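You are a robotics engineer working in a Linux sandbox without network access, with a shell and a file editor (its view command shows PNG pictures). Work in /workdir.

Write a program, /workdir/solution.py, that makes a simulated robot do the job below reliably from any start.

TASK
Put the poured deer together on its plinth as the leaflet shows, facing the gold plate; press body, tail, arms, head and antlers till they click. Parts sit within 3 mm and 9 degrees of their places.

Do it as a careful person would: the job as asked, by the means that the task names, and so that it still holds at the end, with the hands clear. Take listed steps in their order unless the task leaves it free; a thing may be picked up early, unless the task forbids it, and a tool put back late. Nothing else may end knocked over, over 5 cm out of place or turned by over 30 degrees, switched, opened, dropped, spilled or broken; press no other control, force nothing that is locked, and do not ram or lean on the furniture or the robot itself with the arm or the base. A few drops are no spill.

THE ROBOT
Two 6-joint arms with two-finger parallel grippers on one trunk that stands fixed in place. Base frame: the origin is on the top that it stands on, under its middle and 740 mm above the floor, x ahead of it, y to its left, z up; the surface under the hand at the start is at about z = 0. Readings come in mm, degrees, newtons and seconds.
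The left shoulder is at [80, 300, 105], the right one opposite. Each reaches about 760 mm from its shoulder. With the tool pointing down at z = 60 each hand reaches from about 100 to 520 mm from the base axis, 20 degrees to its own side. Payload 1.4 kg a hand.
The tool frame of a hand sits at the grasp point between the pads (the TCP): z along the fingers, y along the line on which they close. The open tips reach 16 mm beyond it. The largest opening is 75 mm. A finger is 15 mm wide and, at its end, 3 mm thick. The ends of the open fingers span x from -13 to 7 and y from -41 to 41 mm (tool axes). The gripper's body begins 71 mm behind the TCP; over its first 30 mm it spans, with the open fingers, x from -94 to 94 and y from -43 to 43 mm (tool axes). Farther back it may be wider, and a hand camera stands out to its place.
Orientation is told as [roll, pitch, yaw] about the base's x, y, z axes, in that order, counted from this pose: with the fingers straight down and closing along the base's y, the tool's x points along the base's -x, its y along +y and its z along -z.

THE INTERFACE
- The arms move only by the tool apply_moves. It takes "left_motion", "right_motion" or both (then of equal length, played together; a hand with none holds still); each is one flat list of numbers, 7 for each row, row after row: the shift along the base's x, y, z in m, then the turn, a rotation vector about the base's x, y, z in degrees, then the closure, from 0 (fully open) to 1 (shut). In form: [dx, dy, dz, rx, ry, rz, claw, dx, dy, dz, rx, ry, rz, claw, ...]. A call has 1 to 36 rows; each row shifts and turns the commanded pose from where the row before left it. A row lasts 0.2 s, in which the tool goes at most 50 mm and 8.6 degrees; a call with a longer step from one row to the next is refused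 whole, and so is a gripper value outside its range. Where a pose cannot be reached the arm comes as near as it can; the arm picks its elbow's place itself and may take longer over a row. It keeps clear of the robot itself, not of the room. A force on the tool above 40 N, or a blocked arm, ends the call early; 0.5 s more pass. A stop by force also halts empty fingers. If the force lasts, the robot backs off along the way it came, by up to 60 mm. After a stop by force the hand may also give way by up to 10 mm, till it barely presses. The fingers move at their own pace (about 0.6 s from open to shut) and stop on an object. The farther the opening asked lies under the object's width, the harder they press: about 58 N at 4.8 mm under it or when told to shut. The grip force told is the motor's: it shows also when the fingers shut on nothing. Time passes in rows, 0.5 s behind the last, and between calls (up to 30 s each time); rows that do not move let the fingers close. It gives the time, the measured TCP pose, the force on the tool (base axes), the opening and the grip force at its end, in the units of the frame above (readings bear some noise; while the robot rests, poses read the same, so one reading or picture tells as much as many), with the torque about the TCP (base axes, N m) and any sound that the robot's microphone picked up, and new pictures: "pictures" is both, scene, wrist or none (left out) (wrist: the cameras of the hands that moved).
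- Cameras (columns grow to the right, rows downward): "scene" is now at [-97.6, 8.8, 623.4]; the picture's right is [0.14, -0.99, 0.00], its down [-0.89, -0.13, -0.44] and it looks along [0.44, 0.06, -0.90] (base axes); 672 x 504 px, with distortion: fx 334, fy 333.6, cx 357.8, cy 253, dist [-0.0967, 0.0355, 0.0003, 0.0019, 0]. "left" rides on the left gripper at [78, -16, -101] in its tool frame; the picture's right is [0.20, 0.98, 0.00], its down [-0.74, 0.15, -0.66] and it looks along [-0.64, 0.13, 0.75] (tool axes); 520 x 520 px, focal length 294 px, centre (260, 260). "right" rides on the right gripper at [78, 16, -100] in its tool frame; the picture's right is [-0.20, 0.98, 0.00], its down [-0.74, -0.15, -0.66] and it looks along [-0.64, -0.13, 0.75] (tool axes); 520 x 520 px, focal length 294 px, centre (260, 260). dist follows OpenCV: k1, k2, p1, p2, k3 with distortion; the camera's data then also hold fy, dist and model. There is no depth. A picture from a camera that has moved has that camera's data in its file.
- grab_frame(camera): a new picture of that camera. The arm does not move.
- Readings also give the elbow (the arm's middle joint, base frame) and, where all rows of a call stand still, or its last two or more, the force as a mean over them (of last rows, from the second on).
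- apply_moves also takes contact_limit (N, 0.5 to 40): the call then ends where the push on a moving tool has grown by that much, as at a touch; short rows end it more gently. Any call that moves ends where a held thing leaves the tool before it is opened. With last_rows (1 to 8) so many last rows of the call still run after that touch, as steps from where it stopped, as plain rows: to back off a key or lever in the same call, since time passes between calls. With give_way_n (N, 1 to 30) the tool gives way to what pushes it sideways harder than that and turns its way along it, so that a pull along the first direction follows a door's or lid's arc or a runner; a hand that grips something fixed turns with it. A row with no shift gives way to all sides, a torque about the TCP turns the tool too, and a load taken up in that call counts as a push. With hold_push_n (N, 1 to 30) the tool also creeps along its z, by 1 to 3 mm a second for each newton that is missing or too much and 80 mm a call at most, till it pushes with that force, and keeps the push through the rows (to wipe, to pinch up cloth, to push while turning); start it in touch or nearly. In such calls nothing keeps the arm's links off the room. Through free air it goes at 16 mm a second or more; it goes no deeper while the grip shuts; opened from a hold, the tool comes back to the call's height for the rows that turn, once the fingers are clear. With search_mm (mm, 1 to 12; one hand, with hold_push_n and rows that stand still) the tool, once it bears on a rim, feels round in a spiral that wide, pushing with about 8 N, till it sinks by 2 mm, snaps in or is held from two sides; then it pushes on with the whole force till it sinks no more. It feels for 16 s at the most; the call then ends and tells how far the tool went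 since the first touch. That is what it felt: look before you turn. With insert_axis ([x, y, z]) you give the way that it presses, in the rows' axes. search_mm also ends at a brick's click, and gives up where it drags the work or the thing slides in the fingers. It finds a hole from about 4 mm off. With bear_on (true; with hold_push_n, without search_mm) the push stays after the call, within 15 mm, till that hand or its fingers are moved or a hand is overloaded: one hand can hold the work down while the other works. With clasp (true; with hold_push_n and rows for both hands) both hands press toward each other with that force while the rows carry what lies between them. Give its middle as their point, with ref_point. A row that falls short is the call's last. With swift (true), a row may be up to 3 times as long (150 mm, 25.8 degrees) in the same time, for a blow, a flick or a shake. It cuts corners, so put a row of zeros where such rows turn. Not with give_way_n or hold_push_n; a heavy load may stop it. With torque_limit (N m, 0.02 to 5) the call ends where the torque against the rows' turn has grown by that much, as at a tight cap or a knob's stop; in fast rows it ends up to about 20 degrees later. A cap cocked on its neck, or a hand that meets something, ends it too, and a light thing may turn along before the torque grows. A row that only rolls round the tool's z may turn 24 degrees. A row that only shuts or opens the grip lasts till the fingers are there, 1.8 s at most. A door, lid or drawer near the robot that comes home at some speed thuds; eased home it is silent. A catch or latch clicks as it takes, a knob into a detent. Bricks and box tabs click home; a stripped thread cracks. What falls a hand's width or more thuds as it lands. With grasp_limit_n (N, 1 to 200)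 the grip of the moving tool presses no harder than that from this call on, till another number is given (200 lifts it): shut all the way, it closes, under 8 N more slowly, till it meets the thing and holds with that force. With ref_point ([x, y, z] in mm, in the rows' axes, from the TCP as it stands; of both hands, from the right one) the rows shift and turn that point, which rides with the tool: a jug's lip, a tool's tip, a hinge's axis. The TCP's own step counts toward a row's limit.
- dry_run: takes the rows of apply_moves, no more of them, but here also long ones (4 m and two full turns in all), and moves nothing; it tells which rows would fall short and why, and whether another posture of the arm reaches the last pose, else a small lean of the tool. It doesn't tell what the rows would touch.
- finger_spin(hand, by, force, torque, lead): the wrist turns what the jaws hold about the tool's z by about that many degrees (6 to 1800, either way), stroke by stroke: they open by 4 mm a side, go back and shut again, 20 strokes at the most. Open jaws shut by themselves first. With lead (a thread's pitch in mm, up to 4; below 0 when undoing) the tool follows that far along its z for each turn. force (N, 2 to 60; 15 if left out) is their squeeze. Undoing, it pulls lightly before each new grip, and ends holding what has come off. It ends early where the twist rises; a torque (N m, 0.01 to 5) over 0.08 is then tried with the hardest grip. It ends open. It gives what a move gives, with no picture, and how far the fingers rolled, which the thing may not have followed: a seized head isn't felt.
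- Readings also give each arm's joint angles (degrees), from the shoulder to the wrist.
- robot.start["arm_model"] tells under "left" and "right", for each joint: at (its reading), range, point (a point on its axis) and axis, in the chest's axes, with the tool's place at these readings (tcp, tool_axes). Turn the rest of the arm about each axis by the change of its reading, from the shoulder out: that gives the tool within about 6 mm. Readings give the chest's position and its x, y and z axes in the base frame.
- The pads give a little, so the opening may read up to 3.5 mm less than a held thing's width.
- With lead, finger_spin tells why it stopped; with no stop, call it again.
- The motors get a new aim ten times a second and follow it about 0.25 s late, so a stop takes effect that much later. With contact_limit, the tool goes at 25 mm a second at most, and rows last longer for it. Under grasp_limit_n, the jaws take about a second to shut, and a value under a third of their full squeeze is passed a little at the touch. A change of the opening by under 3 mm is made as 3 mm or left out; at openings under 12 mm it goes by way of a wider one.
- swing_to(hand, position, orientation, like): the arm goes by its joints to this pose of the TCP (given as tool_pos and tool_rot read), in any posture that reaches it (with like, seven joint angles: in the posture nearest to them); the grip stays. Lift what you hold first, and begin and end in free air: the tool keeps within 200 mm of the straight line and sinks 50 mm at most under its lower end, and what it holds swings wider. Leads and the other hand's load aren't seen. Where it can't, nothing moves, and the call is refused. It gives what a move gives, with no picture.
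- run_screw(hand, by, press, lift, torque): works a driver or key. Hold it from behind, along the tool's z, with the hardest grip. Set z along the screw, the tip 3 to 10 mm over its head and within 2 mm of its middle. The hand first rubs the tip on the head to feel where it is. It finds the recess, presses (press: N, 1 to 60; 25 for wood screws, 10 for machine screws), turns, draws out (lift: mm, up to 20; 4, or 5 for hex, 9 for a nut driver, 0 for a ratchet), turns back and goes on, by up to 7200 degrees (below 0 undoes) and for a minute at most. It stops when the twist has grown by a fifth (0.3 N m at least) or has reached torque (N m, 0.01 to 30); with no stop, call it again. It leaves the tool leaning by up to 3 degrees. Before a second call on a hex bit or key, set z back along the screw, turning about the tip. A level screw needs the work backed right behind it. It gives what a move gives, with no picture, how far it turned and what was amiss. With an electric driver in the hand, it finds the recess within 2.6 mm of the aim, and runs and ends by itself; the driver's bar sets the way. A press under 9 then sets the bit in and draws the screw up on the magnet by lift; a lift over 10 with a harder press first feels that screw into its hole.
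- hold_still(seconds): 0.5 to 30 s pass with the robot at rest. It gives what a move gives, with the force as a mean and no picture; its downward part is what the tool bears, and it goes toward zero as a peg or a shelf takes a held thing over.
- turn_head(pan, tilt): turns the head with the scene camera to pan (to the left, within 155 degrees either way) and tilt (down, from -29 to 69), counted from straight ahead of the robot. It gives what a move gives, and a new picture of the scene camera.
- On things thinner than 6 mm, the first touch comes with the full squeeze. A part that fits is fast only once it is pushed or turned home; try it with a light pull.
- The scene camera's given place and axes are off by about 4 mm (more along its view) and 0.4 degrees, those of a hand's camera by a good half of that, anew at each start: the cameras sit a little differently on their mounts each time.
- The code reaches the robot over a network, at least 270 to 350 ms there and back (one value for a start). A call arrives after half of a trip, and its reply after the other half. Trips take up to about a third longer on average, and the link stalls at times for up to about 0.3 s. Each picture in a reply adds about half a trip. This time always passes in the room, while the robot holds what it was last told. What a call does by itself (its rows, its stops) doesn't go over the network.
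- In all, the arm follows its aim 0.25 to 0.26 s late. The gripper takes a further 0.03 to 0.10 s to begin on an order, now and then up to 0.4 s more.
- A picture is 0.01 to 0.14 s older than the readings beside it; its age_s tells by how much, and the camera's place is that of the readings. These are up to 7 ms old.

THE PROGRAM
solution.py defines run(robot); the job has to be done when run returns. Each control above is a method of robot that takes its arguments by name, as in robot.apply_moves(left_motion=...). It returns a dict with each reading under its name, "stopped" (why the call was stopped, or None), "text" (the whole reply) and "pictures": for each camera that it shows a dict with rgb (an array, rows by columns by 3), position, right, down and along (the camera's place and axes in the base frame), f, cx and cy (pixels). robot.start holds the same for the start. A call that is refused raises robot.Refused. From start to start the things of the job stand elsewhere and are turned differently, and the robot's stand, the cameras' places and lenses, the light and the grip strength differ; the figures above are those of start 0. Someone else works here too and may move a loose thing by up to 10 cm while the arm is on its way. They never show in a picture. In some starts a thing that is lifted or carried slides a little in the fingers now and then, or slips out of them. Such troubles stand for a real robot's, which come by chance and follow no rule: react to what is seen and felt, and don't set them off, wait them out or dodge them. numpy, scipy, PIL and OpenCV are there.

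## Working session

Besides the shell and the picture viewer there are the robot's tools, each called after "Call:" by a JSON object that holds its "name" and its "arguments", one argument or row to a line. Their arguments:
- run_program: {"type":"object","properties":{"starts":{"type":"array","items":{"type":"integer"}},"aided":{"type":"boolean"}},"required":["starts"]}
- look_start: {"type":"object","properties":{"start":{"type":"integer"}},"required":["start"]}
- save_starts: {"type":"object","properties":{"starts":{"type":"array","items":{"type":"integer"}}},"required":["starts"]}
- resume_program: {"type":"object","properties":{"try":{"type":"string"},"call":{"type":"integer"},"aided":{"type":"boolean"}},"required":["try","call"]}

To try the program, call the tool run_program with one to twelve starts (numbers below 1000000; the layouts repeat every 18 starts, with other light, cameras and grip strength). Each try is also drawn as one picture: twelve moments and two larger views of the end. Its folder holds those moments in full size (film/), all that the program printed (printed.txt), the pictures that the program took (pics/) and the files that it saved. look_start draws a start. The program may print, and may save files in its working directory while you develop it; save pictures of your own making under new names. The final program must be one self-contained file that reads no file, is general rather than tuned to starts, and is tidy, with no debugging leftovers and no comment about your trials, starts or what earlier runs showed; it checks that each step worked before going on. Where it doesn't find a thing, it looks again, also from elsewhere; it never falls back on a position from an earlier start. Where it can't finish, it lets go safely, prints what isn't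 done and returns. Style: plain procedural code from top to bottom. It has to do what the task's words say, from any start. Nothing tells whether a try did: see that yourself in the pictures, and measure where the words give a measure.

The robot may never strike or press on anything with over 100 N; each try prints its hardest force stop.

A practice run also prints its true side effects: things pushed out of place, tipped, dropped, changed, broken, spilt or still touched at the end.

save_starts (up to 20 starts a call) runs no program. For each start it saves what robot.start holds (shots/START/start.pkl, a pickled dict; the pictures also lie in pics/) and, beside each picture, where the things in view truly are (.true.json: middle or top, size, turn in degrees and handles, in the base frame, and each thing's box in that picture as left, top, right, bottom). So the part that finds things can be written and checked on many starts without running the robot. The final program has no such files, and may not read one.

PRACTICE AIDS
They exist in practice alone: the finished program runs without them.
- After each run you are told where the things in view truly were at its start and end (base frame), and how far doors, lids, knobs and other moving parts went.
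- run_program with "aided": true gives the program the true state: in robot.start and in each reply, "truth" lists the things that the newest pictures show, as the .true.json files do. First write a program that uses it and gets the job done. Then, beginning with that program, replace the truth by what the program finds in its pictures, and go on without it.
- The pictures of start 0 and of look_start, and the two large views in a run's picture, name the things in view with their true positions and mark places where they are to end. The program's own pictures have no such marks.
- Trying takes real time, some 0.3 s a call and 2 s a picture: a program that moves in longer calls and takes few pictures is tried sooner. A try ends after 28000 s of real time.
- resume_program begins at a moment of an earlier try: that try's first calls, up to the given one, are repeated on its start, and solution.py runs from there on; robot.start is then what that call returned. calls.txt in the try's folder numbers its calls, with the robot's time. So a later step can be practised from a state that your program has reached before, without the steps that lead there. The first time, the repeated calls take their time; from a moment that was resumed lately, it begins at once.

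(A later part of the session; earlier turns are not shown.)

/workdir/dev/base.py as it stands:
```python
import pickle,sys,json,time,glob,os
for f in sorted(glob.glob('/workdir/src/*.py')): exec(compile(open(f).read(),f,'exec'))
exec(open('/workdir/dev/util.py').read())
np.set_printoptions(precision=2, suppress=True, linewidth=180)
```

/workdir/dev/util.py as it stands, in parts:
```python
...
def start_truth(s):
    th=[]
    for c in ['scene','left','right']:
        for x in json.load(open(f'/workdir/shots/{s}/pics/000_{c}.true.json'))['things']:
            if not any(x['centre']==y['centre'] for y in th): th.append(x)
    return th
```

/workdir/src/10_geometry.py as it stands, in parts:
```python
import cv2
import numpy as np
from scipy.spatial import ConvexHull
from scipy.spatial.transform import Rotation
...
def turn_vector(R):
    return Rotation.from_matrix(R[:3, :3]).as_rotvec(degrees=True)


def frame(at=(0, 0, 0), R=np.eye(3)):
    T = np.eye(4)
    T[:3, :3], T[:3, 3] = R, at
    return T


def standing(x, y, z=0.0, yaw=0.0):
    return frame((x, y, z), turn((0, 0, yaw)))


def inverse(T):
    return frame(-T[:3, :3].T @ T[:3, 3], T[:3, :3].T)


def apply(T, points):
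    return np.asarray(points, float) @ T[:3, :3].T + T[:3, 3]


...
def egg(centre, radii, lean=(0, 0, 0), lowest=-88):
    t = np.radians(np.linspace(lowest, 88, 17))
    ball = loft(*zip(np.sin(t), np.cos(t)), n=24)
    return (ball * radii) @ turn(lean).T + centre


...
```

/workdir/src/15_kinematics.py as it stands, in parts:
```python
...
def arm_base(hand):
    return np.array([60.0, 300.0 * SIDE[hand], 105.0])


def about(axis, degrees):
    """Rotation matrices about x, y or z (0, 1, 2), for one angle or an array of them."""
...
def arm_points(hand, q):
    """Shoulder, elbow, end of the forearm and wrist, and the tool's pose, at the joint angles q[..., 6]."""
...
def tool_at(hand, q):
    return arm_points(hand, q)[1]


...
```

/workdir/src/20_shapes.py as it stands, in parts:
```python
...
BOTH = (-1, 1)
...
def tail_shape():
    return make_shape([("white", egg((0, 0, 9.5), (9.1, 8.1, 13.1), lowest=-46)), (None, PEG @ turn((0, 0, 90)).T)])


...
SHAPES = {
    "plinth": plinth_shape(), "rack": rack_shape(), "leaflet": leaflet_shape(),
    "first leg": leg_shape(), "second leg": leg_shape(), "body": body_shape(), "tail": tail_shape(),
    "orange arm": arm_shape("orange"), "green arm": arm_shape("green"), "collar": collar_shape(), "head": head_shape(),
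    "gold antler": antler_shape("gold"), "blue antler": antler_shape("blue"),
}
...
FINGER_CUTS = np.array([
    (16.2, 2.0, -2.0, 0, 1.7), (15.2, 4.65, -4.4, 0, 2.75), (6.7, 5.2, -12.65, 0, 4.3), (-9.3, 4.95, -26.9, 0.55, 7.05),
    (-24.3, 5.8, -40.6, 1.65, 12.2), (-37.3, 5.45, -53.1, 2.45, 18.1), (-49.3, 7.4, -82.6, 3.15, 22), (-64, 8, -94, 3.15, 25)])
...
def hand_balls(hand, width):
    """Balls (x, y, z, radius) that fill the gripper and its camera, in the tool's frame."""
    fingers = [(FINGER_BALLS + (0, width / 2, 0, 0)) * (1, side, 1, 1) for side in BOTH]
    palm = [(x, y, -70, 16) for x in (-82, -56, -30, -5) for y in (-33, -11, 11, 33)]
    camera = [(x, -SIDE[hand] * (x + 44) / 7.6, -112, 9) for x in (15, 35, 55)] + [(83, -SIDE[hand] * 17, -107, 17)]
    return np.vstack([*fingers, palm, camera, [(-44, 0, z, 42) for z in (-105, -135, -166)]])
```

View /workdir/view/a.png

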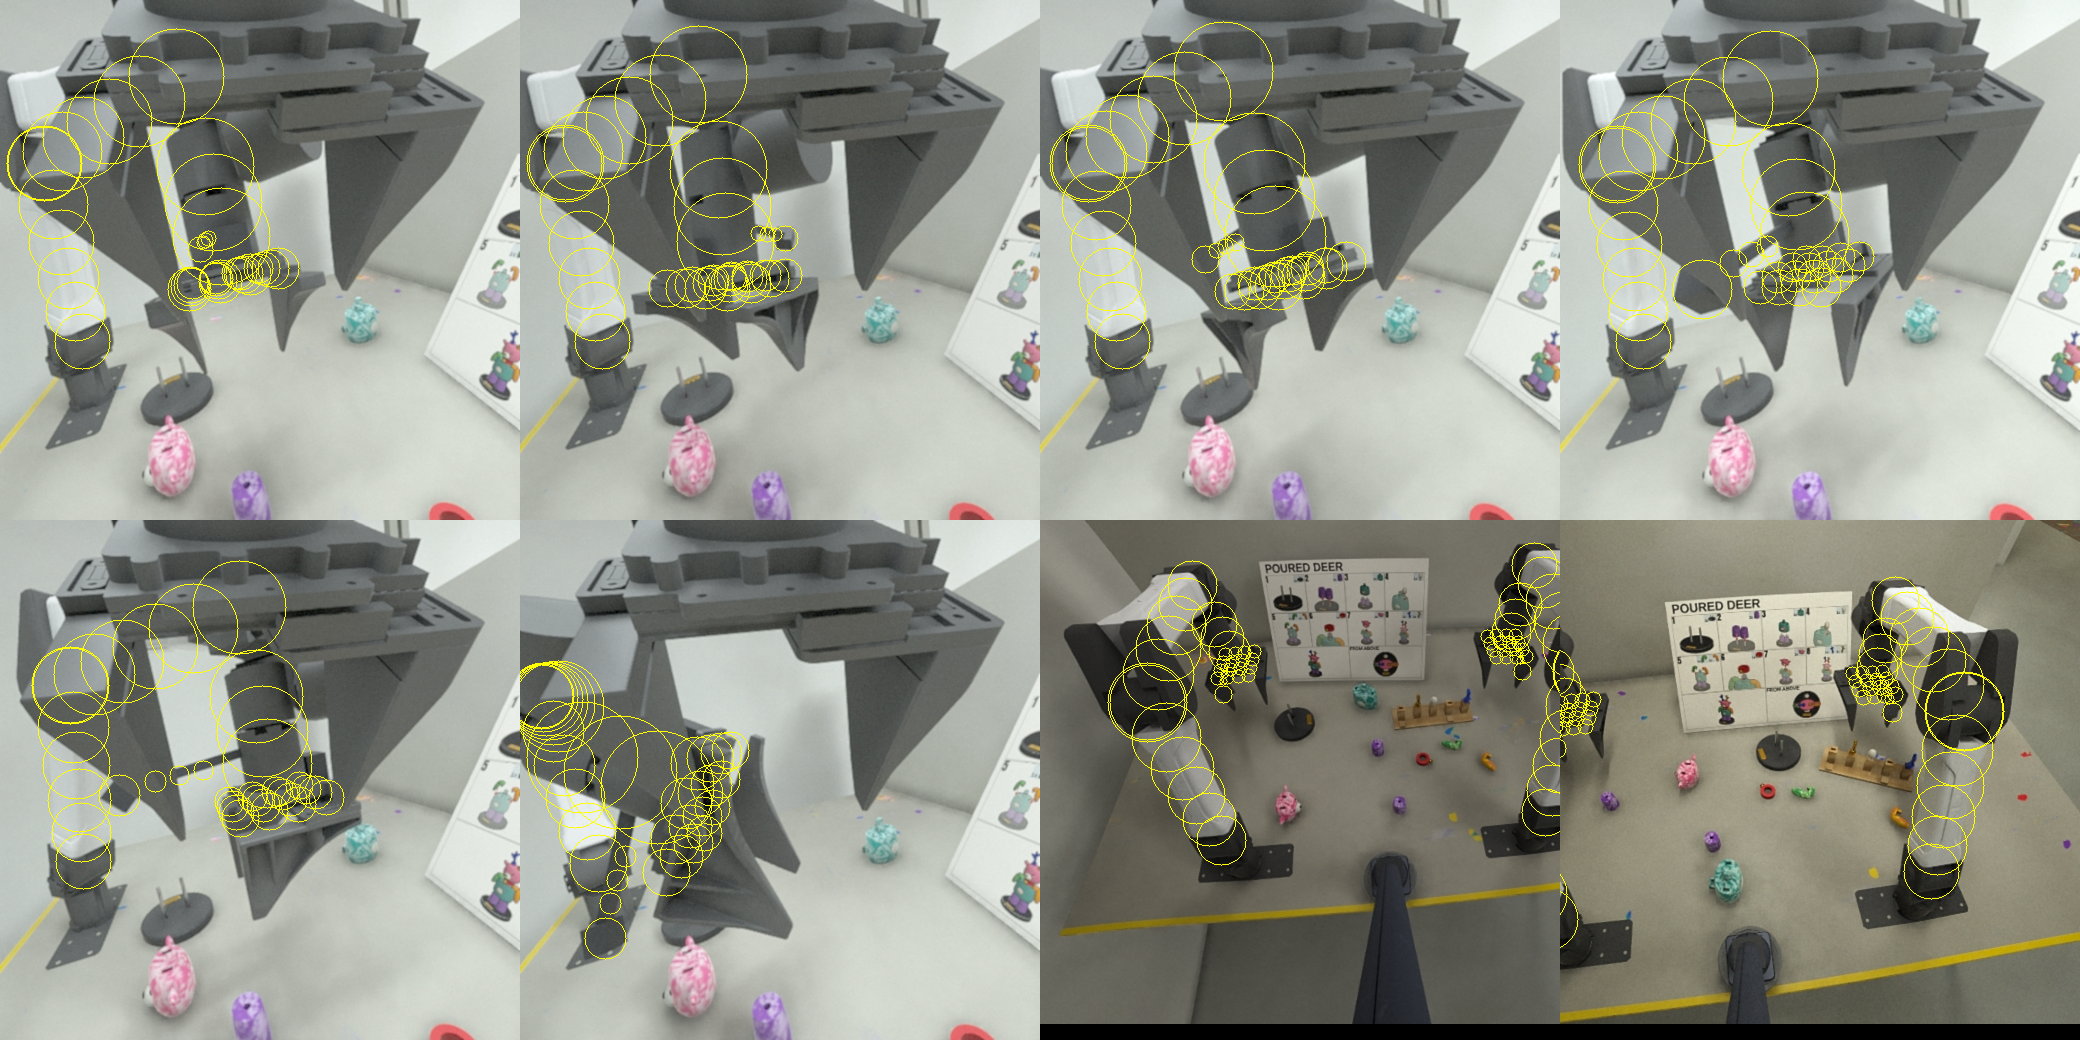

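```bash
cd /workdir && cat > /tmp/l.py <<'E'
exec(open('/workdir/dev/base.py').read())
P,objs,views=pickle.load(open('dev/fit2.pkl','rb'))
R=[o[1] for o in objs if o[0]=='rack'][0]
for o in objs:
    if o[0] in('tail','gold','blue'): T=inverse(R)@o[1]; print(o[0],T[:3,3],turn_vector(T), apply(T,(0,-.33,9.5)))
    if o[0] in('green','orange'): print(o[0],o[1])
for s in range(18):
    th=start_truth(s); r=[t for t in th if 'rack' in t['name']][0]; t=[t for t in th if 'tail' in t['name']][0]
    print(apply(inverse(standing(*r['centre'][:2],0,r['yaw'])),t['centre']),t['tilt'],[(a['tilt'],a['centre'][2],a['foot_top_z']) for a in th if 'arm' in a['name']])
E
python /tmp/l.py
```

```text
tail [-0.07  3.71 43.99] [5.37 0.26 0.44] [-0.02  2.5  53.41]
gold [-42.24   0.03  44.14] [ -0.08   0.06 -89.7 ] [-42.55   0.03  53.64]
blue [83.97 -0.   44.14] [ -0.09  -0.11 -89.59] [83.63  0.01 53.64]
orange [[  0.2    0.15   0.97 416.41]
 [  0.96   0.16  -0.22  59.48]
 [ -0.18   0.98  -0.11  11.46]
 [  0.     0.     0.     1.  ]]
green [[   0.05    0.05   -1.    247.67]
 [   0.99   -0.1     0.05 -172.5 ]
 [  -0.1    -0.99   -0.05   10.42]
 [   0.      0.      0.      1.  ]]
[-0.07  4.   51.  ] 3 [(97, 10.0, [-5.0, 26.0]), (93, 10.0, [-2.0, 22.0])]
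[ 0.21  3.99 51.  ] 3 [(97, 10.0, [-5.0, 26.0]), (93, 10.0, [-2.0, 22.0])]
[-0.63  3.95 51.  ] 3 [(97, 10.0, [-5.0, 26.0]), (93, 10.0, [-2.0, 22.0])]
[ 0.68  3.09 51.  ] 3 [(97, 10.0, [-5.0, 26.0]), (93, 10.0, [-2.0, 22.0])]
[ 0.29  4.11 51.  ] 3 [(97, 10.0, [-5.0, 26.0]), (93, 10.0, [-2.0, 22.0])]
[-0.79  3.52 51.  ] 3 [(97, 10.0, [-5.0, 26.0]), (93, 10.0, [-2.0, 22.0])]
[-0.36  4.11 51.  ] 3 [(97, 10.0, [-5.0, 26.0]), (93, 10.0, [-2.0, 22.0])]
[ 0.14  4.12 51.  ] 3 [(97, 10.0, [-5.0, 26.0]), (93, 10.0, [-2.0, 22.0])]
[-0.21  3.99 51.  ] 3 [(97, 10.0, [-5.0, 26.0]), (93, 10.0, [-2.0, 22.0])]
[-0.71  4.06 51.  ] 3 [(97, 10.0, [-5.0, 26.0]), (93, 10.0, [-2.0, 22.0])]
[-0.42  3.58 51.  ] 3 [(97, 10.0, [-5.0, 26.0]), (93, 10.0, [-2.0, 22.0])]
[ 0.07  4.   51.  ] 3 [(97, 10.0, [-5.0, 26.0]), (93, 10.0, [-2.0, 22.0])]
[-0.76  3.93 51.  ] 3 [(97, 10.0, [-5.0, 26.0]), (93, 10.0, [-2.0, 22.0])]
[-0.07  4.12 51.  ] 3 [(97, 10.0, [-5.0, 26.0]), (93, 10.0, [-2.0, 22.0])]
[-0.43  4.45 51.  ] 3 [(97, 10.0, [-5.0, 26.0]), (79, 8.0, [-8.0, 25.0])]
[-0.29  3.59 51.  ] 3 [(97, 10.0, [-5.0, 26.0])]
[-0.22  4.12 51.  ] 3 [(97, 10.0, [-5.0, 26.0]), (93, 10.0, [-2.0, 22.0])]
[-0.07  4.   51.  ] 3 [(97, 10.0, [-5.0, 26.0]), (93, 10.0, [-2.0, 22.0])]
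```

View /workdir/view/g_tail.png

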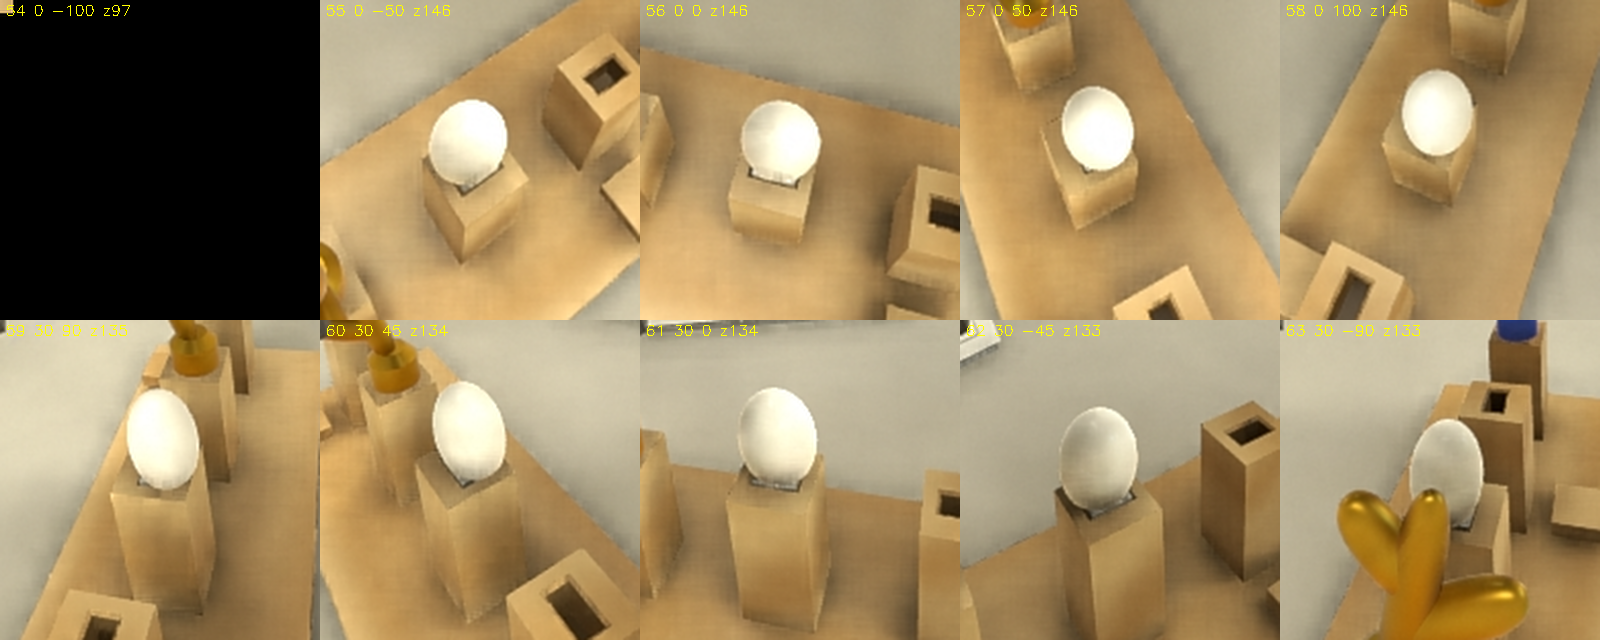

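```bash
cd /workdir && python - <<'E'
s=open('src/20_shapes.py').read()
s=s.replace('egg((0, 0, 9.5), (9.1, 8.1, 13.1), lowest=-46)','egg((0, 3.8, 10.5), (9.1, 8.1, 11.5))')
s=s.replace('''camera = [(x, -SIDE[hand] * (x + 44) / 7.6, -112, 9) for x in (15, 35, 55)] + [(83, -SIDE[hand] * 17, -107, 17)]''','''camera = [(x, -SIDE[hand] * (x + 44) / 7.6, x / 5 - 126, radius) for x, radius in ((12, 9), (32, 9), (52, 9), (83, 18))]''')
open('src/20_shapes.py','w').write(s)
E
cat > src/50_room.py <<'E'
# ---------------------------------------------------------------- keeping clear

BOOTH = (790, 670)
BORES = {"plinth": None}


def distance_field(shape):
    """A grid of distances from a shape, below zero inside it."""
    step = max(2.0, np.ptp(shape["corners"], axis=0).max() / 70)
    low, high = shape["corners"].min(0) - 14, shape["corners"].max(0) + 14 + step
    grid = np.stack(np.meshgrid(*[np.arange(a, b, step) for a, b in zip(low, high)], indexing="ij"), -1).astype(np.float32)
    values = np.full(grid.shape[:3], np.inf, np.float32)
    for piece in shape["pieces"]:
        if piece["planes"] is not None:
            planes = piece["planes"].astype(np.float32)
            for layer, points in zip(values, grid):
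                np.minimum(layer, (points @ planes[:, :3].T + planes[:, 3]).max(-1), out=layer)
    return {"low": low, "high": grid[-1, -1, -1], "step": step, "values": values}


FIELDS = {name: distance_field(shape) for name, shape in SHAPES.items()}


def distance_to(name, pose, points):
    field = FIELDS[name]
    local = apply(inverse(pose), points)
    inside = np.clip(local, field["low"], field["high"])
    near = map_coordinates(field["values"], ((inside - field["low"]) / field["step"]).T, order=1, mode="nearest")
    return np.where(near > 0, np.hypot(near, np.linalg.norm(local - inside, axis=1)), near)


def carried(T, balls):
    """Balls [m, 4] or [n, m, 4] as the poses T[n] place them."""
    centres = balls[..., :3] @ T[:, :3, :3].transpose(0, 2, 1) + T[:, None, :3, 3]
    return np.concatenate([centres, np.broadcast_to(balls[..., 3:], centres.shape[:2] + (1,))], -1)


def link_balls(hand, q):
    shoulder, elbow, forearm_end, wrist = np.moveaxis(arm_points(hand, q)[0], 1, 0)
    knuckle = elbow + 60 * (about(2, -SIDE[hand] * q[:, 0]) @ about(1, q[:, 1] + q[:, 2] - 90))[..., 2]
    chain = [(shoulder + (elbow - shoulder) * t, 46) for t in (0.3, 0.55, 0.8)] + [(elbow, 55), (knuckle, 55)]
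    chain += [(knuckle + (forearm_end - knuckle) * t, 46) for t in (0.25, 0.5, 0.75, 1)]
    return np.stack([np.c_[centre, np.full(len(q), radius)] for centre, radius in chain], 1)


def arm_balls(hand, q, width):
    """Balls [n, m, 4] that fill an arm at the joint angles q[n], with one opening or one for each."""
    shut = hand_balls(hand, 0)
    balls = shut + np.reshape(width, (-1, 1, 1)) * (hand_balls(hand, 1) - shut)
    return np.concatenate([carried(tool_at(hand, q), balls), link_balls(hand, q)], 1)


def gaps_to_things(balls, poses, far=25.0):
    """For each set of balls, the least gap to the table and to the things at poses; far at most."""
    centres, radii = balls[..., :3].reshape(-1, 3), balls[..., 3].ravel()
    gaps = np.minimum(centres[:, 2] - radii, far)
    for name, pose in poses.items():
        corners = apply(pose, SHAPES[name]["corners"])
        low, high = corners.min(0) - far, corners.max(0) + far
        near = np.flatnonzero(centres[:, 2] - radii < high[2])
        near = near[((centres[near] + radii[near, None] > low) & (centres[near] - radii[near, None] < high)).all(1)]
        if len(near):
            gaps[near] = np.minimum(gaps[near], distance_to(name, pose, centres[near]) - radii[near])
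    return gaps.reshape(balls.shape[:2]).min(1)


def gaps_to_fixtures(hand, balls):
    """The least gap to the booth's walls, the head's pole and the feet of the arms, less a safe margin."""
    x, y, z, radius = np.moveaxis(balls, -1, 0)
    gaps = np.minimum(np.minimum(BOOTH[0] - x, BOOTH[1] - np.abs(y)), np.hypot(x, y) - np.where(z < 110, 65, 50))
    for foot in HANDS:
        off = np.hypot(np.hypot(x - arm_base(foot)[0], y - arm_base(foot)[1]), np.maximum(z - 105, 0)) - 55
        gaps = np.minimum(gaps, np.where((foot == hand) & (radius > 45), np.inf, off))
    return (gaps - radius).min(1)


def gaps_between(balls, others):
    """For each set of balls, the least gap to one other set."""
    gaps = np.full(len(balls), np.inf)
    for ball in others:
        gaps = np.minimum(gaps, (np.linalg.norm(balls[..., :3] - ball[:3], axis=-1) - balls[..., 3]).min(1) - ball[3])
    return gaps
E
sed -i 's/^BORES.*\n//; /^BORES/d' src/50_room.py
sed -i 's/^from scipy.spatial import ConvexHull/from scipy.ndimage import map_coordinates\nfrom scipy.spatial import ConvexHull/' src/10_geometry.py
cat > src/55_grasps.py <<'E'
# ---------------------------------------------------------------- grasps

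# Where a part may be pinched: the point, the lines along which the fingers may close
# (azimuth and elevation in the part's frame), and what speaks against that pinch.
ALL_ROUND = [(azimuth, 0) for azimuth in range(0, 180, 15)]
ACROSS_X, ACROSS_Y = [(0, 0)], [(90, 0)]
PINCHES = {
    "leg": [((0, 0, 20), ALL_ROUND, 0)],
    "body": [((0, 0, 55), ALL_ROUND, 0), ((0, 0, 30), ACROSS_Y, 0.5)],
    "tail": [((0, 3.8, 10), [(azimuth, 0) for azimuth in (0, 15, 30, 90, 150, 165)], 0)],
    "arm": [((6.3, 0, 3.5), ACROSS_Y, 0), ((20.6, 0, -12.5), ACROSS_Y, 1), ((21.5, 0, -16), [(0, 14.8)], 1)],
    "collar": [((0, 0, 6.5), ALL_ROUND, 0)],
    "head": [((0, 0, 18), [(90, 0), (90, 12), (90, -12)], 0), ((0, 0, 29), ACROSS_Y, 1), ((0, 0, 18), ACROSS_X, 1)],
    "antler": [((3, 0, 17), ACROSS_Y, 0), ((0, 0, 5), ALL_ROUND, 0.5)],
}
PAD_SPOTS = ((-1, 0, 12), (-2, 0, 6))


def kind_of(name):
    return name.split()[-1]


def skin(shape, spacing=1.3):
    """Points spread over the surface of a shape."""
    chance, points = np.random.default_rng(0), []
    for piece in shape["pieces"]:
        if piece["planes"] is not None:
            corners = shape["corners"][piece["index"]]
            faces = corners[ConvexHull(corners).simplices]
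            area = np.linalg.norm(np.cross(faces[:, 1] - faces[:, 0], faces[:, 2] - faces[:, 0]), axis=1) / 2
            chosen = chance.choice(len(faces), int(area.sum() / spacing ** 2), p=area / area.sum())
            points += [corners, np.einsum("nk,nkd->nd", chance.dirichlet((1, 1, 1), len(chosen)), faces[chosen])]
    return np.vstack(points)


def pinch(points):
    """Where the two pads meet a part's skin (tool's frame), and how steeply it slopes there."""
    x, y, z = points.T
    front, back, inner = (np.interp(-z, -FINGER_CUTS[:, 0], column) for column in FINGER_CUTS.T[1:4])
    inside = np.minimum(np.minimum(FINGER_CUTS[0, 0] - z, front - x), (x - back) * 0.75)
    if (inside > 1.2).sum() < 10:
        return None
    touches, slope = [], 0
    for side in BOTH:
        out = side * y - inner
        touches.append(points[(inside > 0) & (out > out[inside > 0].max() - 0.15)].mean(0))
        slope = max(slope, (out[inside > -1.2].max() - out[inside > 1.2].max()) / 2.4)
    return touches, slope


def grasps_of(name):
    """Poses of the tool in a part's frame, with the part's width there and a cost."""
    points, found = skin(SHAPES[name]), []
    for point, lines, dislike in PINCHES[kind_of(name)]:
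        for (azimuth, elevation), tilt, flip, spot in product(lines, range(-180, 180, 15), (0, 180), PAD_SPOTS):
            R = about(2, azimuth - 90) @ about(0, elevation) @ about(1, tilt) @ FINGERS_DOWN @ about(2, flip)
            G = frame(point - R @ spot, R)
            met = pinch(apply(inverse(G), points))
            if met is None:
                continue
            (a, b), slope = met
            askew = np.hypot(*(b - a)[::2]) / (b - a)[1]
            if slope < 0.4 and askew < 0.4 and (b - a)[1] < 66:
                found.append((G @ frame((0, (a + b)[1] / 2, 0)), (b - a)[1], dislike + 4 * slope + 4 * askew))
    poses, widths, costs = (np.array(column) for column in zip(*found))
    return {"poses": poses, "widths": widths, "costs": costs}
E
sed -i 's/^import cv2/from itertools import product\n\nimport cv2/' src/10_geometry.py
cat > /tmp/l.py <<'E'
import time; t=time.time()
exec(open('/workdir/dev/base.py').read())
print(time.time()-t)
for n in ('first leg','body','tail','orange arm','collar','head','gold antler'):
    t=time.time(); g=grasps_of(n); print(n,len(g['costs']),round(time.time()-t,2),np.percentile(g['costs'],[0,25,50,75,100]),np.percentile(g['widths'],[0,25,50,75,100]))
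    if n in('orange arm','head'):
        for G,w,c in zip(*g.values()):
            if G[2,2]<0.1 and (G[0,1]+G[1,1]>0): print('   ',G[:3,3],G[:3,1],G[:3,2],round(w,1),round(c,2))
E
python /tmp/l.py
```

```text
1.4849934577941895
first leg 1152 0.56 [0.   0.16 0.25 0.33 0.68] [29.64 29.87 30.07 30.25 30.75]
body 790 1.64 [0.   0.7  1.22 1.83 3.14] [18.03 46.9  56.23 62.77 65.99]
tail 576 0.13 [0.02 0.13 0.21 0.3  0.36] [16.   17.52 17.71 17.95 18.13]
orange arm 242 0.08 [0.01 0.04 1.05 1.26 1.65] [17.36 18.61 18.62 19.59 19.7 ]
    [-5.7  0.   2.5] [0. 1. 0.] [ 1.  0. -0.] 19.6 0.04
    [ 0.3  -0.01  1.5 ] [0. 1. 0.] [ 1.  0. -0.] 19.6 0.02
    [-5.55  0.    5.64] [0. 1. 0.] [ 0.97  0.   -0.26] 19.6 0.04
    [-0.01  0.    3.12] [0. 1. 0.] [ 0.97  0.   -0.26] 19.6 0.04
    [-4.59  0.    8.63] [0. 1. 0.] [ 0.87  0.   -0.5 ] 19.6 0.04
    [0.1  0.   4.77] [0. 1. 0.] [ 0.87  0.   -0.5 ] 19.6 0.04
    [-2.89  0.   11.28] [0. 1. 0.] [ 0.71  0.   -0.71] 19.6 0.04
    [0.64 0.   6.33] [0. 1. 0.] [ 0.71  0.   -0.71] 19.6 0.04
    [-0.57  0.   13.39] [0. 1. 0.] [ 0.5   0.   -0.87] 19.6 0.11
    [1.57 0.   7.7 ] [0. 1. 0.] [ 0.5   0.   -0.87] 19.6 0.04
    [ 2.23  0.   14.83] [0. 1. 0.] [ 0.26  0.   -0.97] 19.6 0.12
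    [2.82 0.   8.78] [0. 1. 0.] [ 0.26  0.   -0.97] 19.6 0.04
    [ 5.3  0.  15.5] [0. 1. 0.] [ 0.  0. -1.] 19.6 0.12
    [4.3 0.  9.5] [0. 1. 0.] [ 0.  0. -1.] 19.6 0.04
    [ 8.44  0.   15.35] [0. 1. 0.] [-0.26  0.   -0.97] 19.6 0.12
    [5.92 0.   9.81] [0. 1. 0.] [-0.26  0.   -0.97] 19.6 0.04
    [11.43  0.   14.39] [0. 1. 0.] [-0.5   0.   -0.87] 19.6 0.11
    [7.57 0.   9.7 ] [0. 1. 0.] [-0.5   0.   -0.87] 19.6 0.04
    [14.08  0.   12.69] [0. 1. 0.] [-0.71  0.   -0.71] 19.6 0.04
    [9.13 0.   9.16] [0. 1. 0.] [-0.71  0.   -0.71] 19.6 0.04
    [16.19  0.   10.37] [0. 1. 0.] [-0.87  0.   -0.5 ] 19.6 0.04
    [10.5  -0.01  8.23] [0. 1. 0.] [-0.87  0.   -0.5 ] 19.6 0.01
    [17.63  0.    7.57] [0. 1. 0.] [-0.97  0.   -0.26] 19.6 0.04
    [11.58  0.    6.98] [0. 1. 0.] [-0.97  0.   -0.26] 19.6 0.03
    [18.3  0.   4.5] [0. 1. 0.] [-1.  0. -0.] 19.6 0.04
    [12.3  -0.01  5.5 ] [0. 1. 0.] [-1.  0. -0.] 19.6 0.01
    [  8.6    0.01 -13.5 ] [0. 1. 0.] [ 1.  0. -0.] 19.4 1.15
    [ 14.6  -0.  -14.5] [0. 1. 0.] [ 1.  0. -0.] 18.9 1.13
    [  8.75  -0.01 -10.36] [0. 1. 0.] [ 0.97  0.   -0.26] 19.2 1.22
    [ 14.29   0.01 -12.88] [0. 1. 0.] [ 0.97  0.   -0.26] 18.6 1.11
    [ 9.71 -0.01 -7.37] [0. 1. 0.] [ 0.87  0.   -0.5 ] 18.9 1.09
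    [ 14.4    0.   -11.23] [0. 1. 0.] [ 0.87  0.   -0.5 ] 18.6 1.06
    [11.41 -0.01 -4.72] [0. 1. 0.] [ 0.71  0.   -0.71] 18.9 1.09
    [14.94  0.   -9.67] [0. 1. 0.] [ 0.71  0.   -0.71] 18.6 1.06
    [13.73 -0.02 -2.61] [0. 1. 0.] [ 0.5   0.   -0.87] 18.8 1.15
    [15.87  0.   -8.3 ] [0. 1. 0.] [ 0.5   0.   -0.87] 18.6 1.06
    [16.53 -0.   -1.17] [0. 1. 0.] [ 0.26  0.   -0.97] 18.6 1.29
    [17.12  0.   -7.22] [0. 1. 0.] [ 0.26  0.   -0.97] 18.6 1.06
    [19.6 -0.  -0.5] [0. 1. 0.] [ 0.  0. -1.] 18.6 1.29
    [18.6  0.  -6.5] [0. 1. 0.] [ 0.  0. -1.] 18.6 1.06
    [22.74 -0.   -0.65] [0. 1. 0.] [-0.26  0.   -0.97] 18.6 1.29
    [20.22  0.   -6.19] [0. 1. 0.] [-0.26  0.   -0.97] 18.6 1.06
    [25.73 -0.   -1.61] [0. 1. 0.] [-0.5   0.   -0.87] 18.6 1.29
    [21.87  0.   -6.3 ] [0. 1. 0.] [-0.5   0.   -0.87] 18.6 1.06
    [28.38 -0.   -3.31] [0. 1. 0.] [-0.71  0.   -0.71] 18.6 1.29
    [23.43  0.   -6.84] [0. 1. 0.] [-0.71  0.   -0.71] 18.6 1.17
    [30.49 -0.   -5.63] [0. 1. 0.] [-0.87  0.   -0.5 ] 18.6 1.29
    [24.8  -0.   -7.77] [0. 1. 0.] [-0.87  0.   -0.5 ] 18.6 1.24
    [31.93 -0.   -8.43] [0. 1. 0.] [-0.97  0.   -0.26] 18.6 1.29
    [25.88 -0.   -9.02] [0. 1. 0.] [-0.97  0.   -0.26] 18.6 1.3
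    [ 32.6  -0.  -11.5] [0. 1. 0.] [-1.  0. -0.] 18.6 1.29
    [ 26.6  -0.  -10.5] [0. 1. 0.] [-1.  0. -0.] 18.6 1.22
    [19.79 -9.89 -9.35] [0.97 0.   0.26] [ 0.13  0.87 -0.48] 17.4 1.05
    [ 20.32  -4.2  -11.42] [0.97 0.   0.26] [ 0.13  0.87 -0.48] 17.4 1.04
    [ 20.5  -11.33 -12.05] [0.97 0.   0.26] [ 0.07  0.97 -0.25] 17.4 1.05
    [ 20.65  -5.28 -12.62] [0.97 0.   0.26] [ 0.07  0.97 -0.25] 17.4 1.03
    [ 21.29 -12.   -15.02] [0.97 0.   0.26] [-0.  1. -0.] 17.4 1.05
    [ 21.03  -6.   -14.06] [0.97 0.   0.26] [-0.  1. -0.] 17.4 1.04
collar 1003 0.3 [0.01 0.07 0.12 0.59 3.01] [31.44 31.46 31.48 39.77 40.47]
head 378 0.39 [0.02 0.28 0.35 1.15 2.2 ] [53.03 53.14 53.29 54.1  63.61]
    [-12.   -4.5  17. ] [0. 1. 0.] [ 1.  0. -0.] 53.2 0.51
    [-6.   -4.46 16.  ] [0. 1. 0.] [ 1.  0. -0.] 53.3 0.45
    [-11.85  -4.48  20.14] [0. 1. 0.] [ 0.97  0.   -0.26] 53.3 0.63
    [-6.31 -4.49 17.62] [0. 1. 0.] [ 0.97  0.   -0.26] 53.3 0.39
    [-10.89  -4.47  23.13] [0. 1. 0.] [ 0.87  0.   -0.5 ] 53.3 0.44
    [-6.2  -4.51 19.27] [0. 1. 0.] [ 0.87  0.   -0.5 ] 53.2 0.31
    [-9.19 -4.48 25.78] [0. 1. 0.] [ 0.71  0.   -0.71] 53.3 0.44
    [-5.66 -4.53 20.83] [0. 1. 0.] [ 0.71  0.   -0.71] 53.2 0.2
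    [-6.87 -4.5  27.89] [0. 1. 0.] [ 0.5   0.   -0.87] 53.3 0.36
    [-4.73 -4.54 22.2 ] [0. 1. 0.] [ 0.5   0.   -0.87] 53.2 0.14
    [-4.07 -4.5  29.33] [0. 1. 0.] [ 0.26  0.   -0.97] 53.3 0.35
    [-3.48 -4.54 23.28] [0. 1. 0.] [ 0.26  0.   -0.97] 53.1 0.12
    [-1.  -4.5 30. ] [0. 1. 0.] [ 0.  0. -1.] 53.3 0.36
    [-2.   -4.54 24.  ] [0. 1. 0.] [ 0.  0. -1.] 53.1 0.08
    [ 2.14 -4.49 29.85] [0. 1. 0.] [-0.26  0.   -0.97] 53.3 0.36
    [-0.38 -4.54 24.31] [0. 1. 0.] [-0.26  0.   -0.97] 53.1 0.12
    [ 5.13 -4.49 28.89] [0. 1. 0.] [-0.5   0.   -0.87] 53.3 0.33
    [ 1.27 -4.54 24.2 ] [0. 1. 0.] [-0.5   0.   -0.87] 53.2 0.14
    [ 7.78 -4.5  27.19] [0. 1. 0.] [-0.71  0.   -0.71] 53.2 0.42
    [ 2.83 -4.54 23.66] [0. 1. 0.] [-0.71  0.   -0.71] 53.2 0.19
    [ 9.89 -4.51 24.87] [0. 1. 0.] [-0.87  0.   -0.5 ] 53.2 0.34
    [ 4.2  -4.53 22.73] [0. 1. 0.] [-0.87  0.   -0.5 ] 53.2 0.23
    [11.33 -4.51 22.07] [0. 1. 0.] [-0.97  0.   -0.26] 53.2 0.42
    [ 5.28 -4.5  21.48] [0. 1. 0.] [-0.97  0.   -0.26] 53.2 0.28
    [12.   -4.51 19.  ] [0. 1. 0.] [-1.  0. -0.] 53.2 0.36
    [ 6.   -4.49 20.  ] [0. 1. 0.] [-1.  0. -0.] 53.3 0.38
    [-12.    -3.06  16.33] [0.   0.98 0.21] [ 1.  0. -0.] 54.1 0.41
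    [-6.   -2.82 15.36] [0.   0.98 0.21] [ 1.  0. -0.] 54.1 0.2
    [-11.85  -3.68  19.4 ] [0.   0.98 0.21] [ 0.97  0.05 -0.25] 54.1 0.28
    [-6.31 -3.13 16.95] [0.   0.98 0.21] [ 0.97  0.05 -0.25] 54.1 0.27
    [-10.89  -4.28  22.34] [0.   0.98 0.21] [ 0.87  0.1  -0.49] 54.2 0.3
    [-6.2  -3.48 18.56] [0.   0.98 0.21] [ 0.87  0.1  -0.49] 54.2 0.32
    [-9.19 -4.84 24.92] [0.   0.98 0.21] [ 0.71  0.15 -0.69] 54.2 0.3
    [-5.66 -3.81 20.08] [0.   0.98 0.21] [ 0.71  0.15 -0.69] 54.1 0.24
    [-6.87 -5.28 26.99] [0.   0.98 0.21] [ 0.5   0.18 -0.85] 54.1 0.23
    [-4.73 -4.11 21.42] [0.   0.98 0.21] [ 0.5   0.18 -0.85] 54.1 0.12
    [-4.07 -5.59 28.4 ] [0.   0.98 0.21] [ 0.26  0.2  -0.94] 54.1 0.12
    [-3.48 -4.33 22.48] [0.   0.98 0.21] [ 0.26  0.2  -0.94] 54.1 0.07
    [-1.   -5.73 29.05] [0.   0.98 0.21] [ 0.    0.21 -0.98] 54.1 0.11
    [-2.   -4.48 23.18] [0.   0.98 0.21] [ 0.    0.21 -0.98] 54.1 0.06
    [ 2.14 -5.7  28.9 ] [0.   0.98 0.21] [-0.26  0.2  -0.94] 54.1 0.12
    [-0.38 -4.55 23.49] [0.   0.98 0.21] [-0.26  0.2  -0.94] 54.1 0.09
    [ 5.13 -5.5  27.97] [0.   0.98 0.21] [-0.5   0.18 -0.85] 54.1 0.11
    [ 1.27 -4.53 23.37] [0.   0.98 0.21] [-0.5   0.18 -0.85] 54.1 0.13
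    [ 7.78 -5.15 26.3 ] [0.   0.98 0.21] [-0.71  0.15 -0.69] 54.1 0.08
    [ 2.83 -4.44 22.84] [0.   0.98 0.21] [-0.71  0.15 -0.69] 54.1 0.11
    [ 9.89 -4.68 24.02] [0.   0.98 0.21] [-0.87  0.1  -0.49] 54.1 0.18
    [ 4.2  -4.26 21.93] [0.   0.98 0.21] [-0.87  0.1  -0.49] 54.0 0.12
    [11.33 -4.09 21.29] [0.   0.98 0.21] [-0.97  0.05 -0.25] 54.1 0.54
    [ 5.28 -3.99 20.71] [0.   0.98 0.21] [-0.97  0.05 -0.25] 54.0 0.19
    [12.   -3.43 18.29] [0.   0.98 0.21] [-1.  0. -0.] 54.0 0.71
    [ 6.   -3.67 19.26] [0.   0.98 0.21] [-1.  0. -0.] 54.1 0.15
    [-12.    -4.32  17.9 ] [ 0.    0.98 -0.21] [ 1. -0. -0.] 53.1 0.35
    [-6.   -4.5  16.91] [ 0.    0.98 -0.21] [ 1. -0. -0.] 53.1 0.35
    [-11.85  -3.67  20.97] [ 0.    0.98 -0.21] [ 0.97 -0.05 -0.25] 53.1 0.35
    [-6.31 -4.17 18.5 ] [ 0.    0.98 -0.21] [ 0.97 -0.05 -0.25] 53.1 0.34
    [-10.89  -3.04  23.9 ] [ 0.    0.98 -0.21] [ 0.87 -0.1  -0.49] 53.1 0.35
    [-6.2  -3.83 20.11] [ 0.    0.98 -0.21] [ 0.87 -0.1  -0.49] 53.1 0.34
    [-9.19 -2.5  26.48] [ 0.    0.98 -0.21] [ 0.71 -0.15 -0.69] 53.1 0.42
    [-5.66 -3.51 21.64] [ 0.    0.98 -0.21] [ 0.71 -0.15 -0.69] 53.1 0.34
    [-6.87 -2.05 28.55] [ 0.    0.98 -0.21] [ 0.5  -0.18 -0.85] 53.1 0.65
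    [-4.73 -3.23 22.98] [ 0.    0.98 -0.21] [ 0.5  -0.18 -0.85] 53.1 0.34
    [-4.07 -1.73 29.95] [ 0.    0.98 -0.21] [ 0.26 -0.2  -0.94] 53.0 0.89
    [-3.48 -3.   24.03] [ 0.    0.98 -0.21] [ 0.26 -0.2  -0.94] 53.1 0.34
    [-1.   -1.58 30.6 ] [ 0.    0.98 -0.21] [ 0.   -0.21 -0.98] 53.0 1.19
    [-2.   -2.85 24.74] [ 0.    0.98 -0.21] [ 0.   -0.21 -0.98] 53.1 0.34
    [ 2.14 -1.61 30.46] [ 0.    0.98 -0.21] [-0.26 -0.2  -0.94] 53.0 0.88
    [-0.38 -2.79 25.05] [ 0.    0.98 -0.21] [-0.26 -0.2  -0.94] 53.1 0.35
    [ 5.13 -1.81 29.52] [ 0.    0.98 -0.21] [-0.5  -0.18 -0.85] 53.0 0.82
    [ 1.27 -2.82 24.93] [ 0.    0.98 -0.21] [-0.5  -0.18 -0.85] 53.1 0.35
    [ 7.78 -2.2  27.87] [ 0.    0.98 -0.21] [-0.71 -0.15 -0.69] 53.1 0.65
    [ 2.83 -2.93 24.41] [ 0.    0.98 -0.21] [-0.71 -0.15 -0.69] 53.1 0.35
    [ 9.89 -2.68 25.59] [ 0.    0.98 -0.21] [-0.87 -0.1  -0.49] 53.1 0.59
    [ 4.2  -3.13 23.5 ] [ 0.    0.98 -0.21] [-0.87 -0.1  -0.49] 53.1 0.35
    [11.33 -3.27 22.86] [ 0.    0.98 -0.21] [-0.97 -0.05 -0.25] 53.1 0.42
    [ 5.28 -3.39 22.28] [ 0.    0.98 -0.21] [-0.97 -0.05 -0.25] 53.1 0.35
    [12.   -3.9  19.85] [ 0.    0.98 -0.21] [-1. -0. -0.] 53.1 0.35
    [ 6.   -3.69 20.83] [ 0.    0.98 -0.21] [-1. -0. -0.] 53.1 0.36
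    [-5.66 -4.46 31.83] [0. 1. 0.] [ 0.71  0.   -0.71] 53.3 1.84
    [-4.73 -4.47 33.2 ] [0. 1. 0.] [ 0.5   0.   -0.87] 53.3 1.44
    [-3.48 -4.47 34.28] [0. 1. 0.] [ 0.26  0.   -0.97] 53.3 1.58
    [-2.   -4.47 35.  ] [0. 1. 0.] [ 0.  0. -1.] 53.3 1.81
    [-0.38 -4.43 35.31] [0. 1. 0.] [-0.26  0.   -0.97] 53.2 1.93
    [ 5.28 -4.45 32.48] [0. 1. 0.] [-0.97  0.   -0.26] 53.3 2.2
    [ 6.   -4.47 31.  ] [0. 1. 0.] [-1.  0. -0.] 53.3 1.54
    [-0.   -9.89 24.87] [1. 0. 0.] [-0.    0.87 -0.5 ] 63.5 1.34
    [ 0.02 -4.2  22.73] [1. 0. 0.] [-0.    0.87 -0.5 ] 63.5 1.21
    [ -0.   -11.33  22.07] [1. 0. 0.] [-0.    0.97 -0.26] 63.3 1.36
    [ 0.01 -5.28 21.48] [1. 0. 0.] [-0.    0.97 -0.26] 63.4 1.3
    [  0.03 -12.    19.  ] [1. 0. 0.] [-0.  1. -0.] 63.2 1.41
    [ 0. -6. 20.] [1. 0. 0.] [-0.  1. -0.] 63.5 1.34
gold antler 889 0.29 [0.07 0.6  0.68 0.78 2.31] [ 7.89 13.88 13.89 13.91 14.  ]
```

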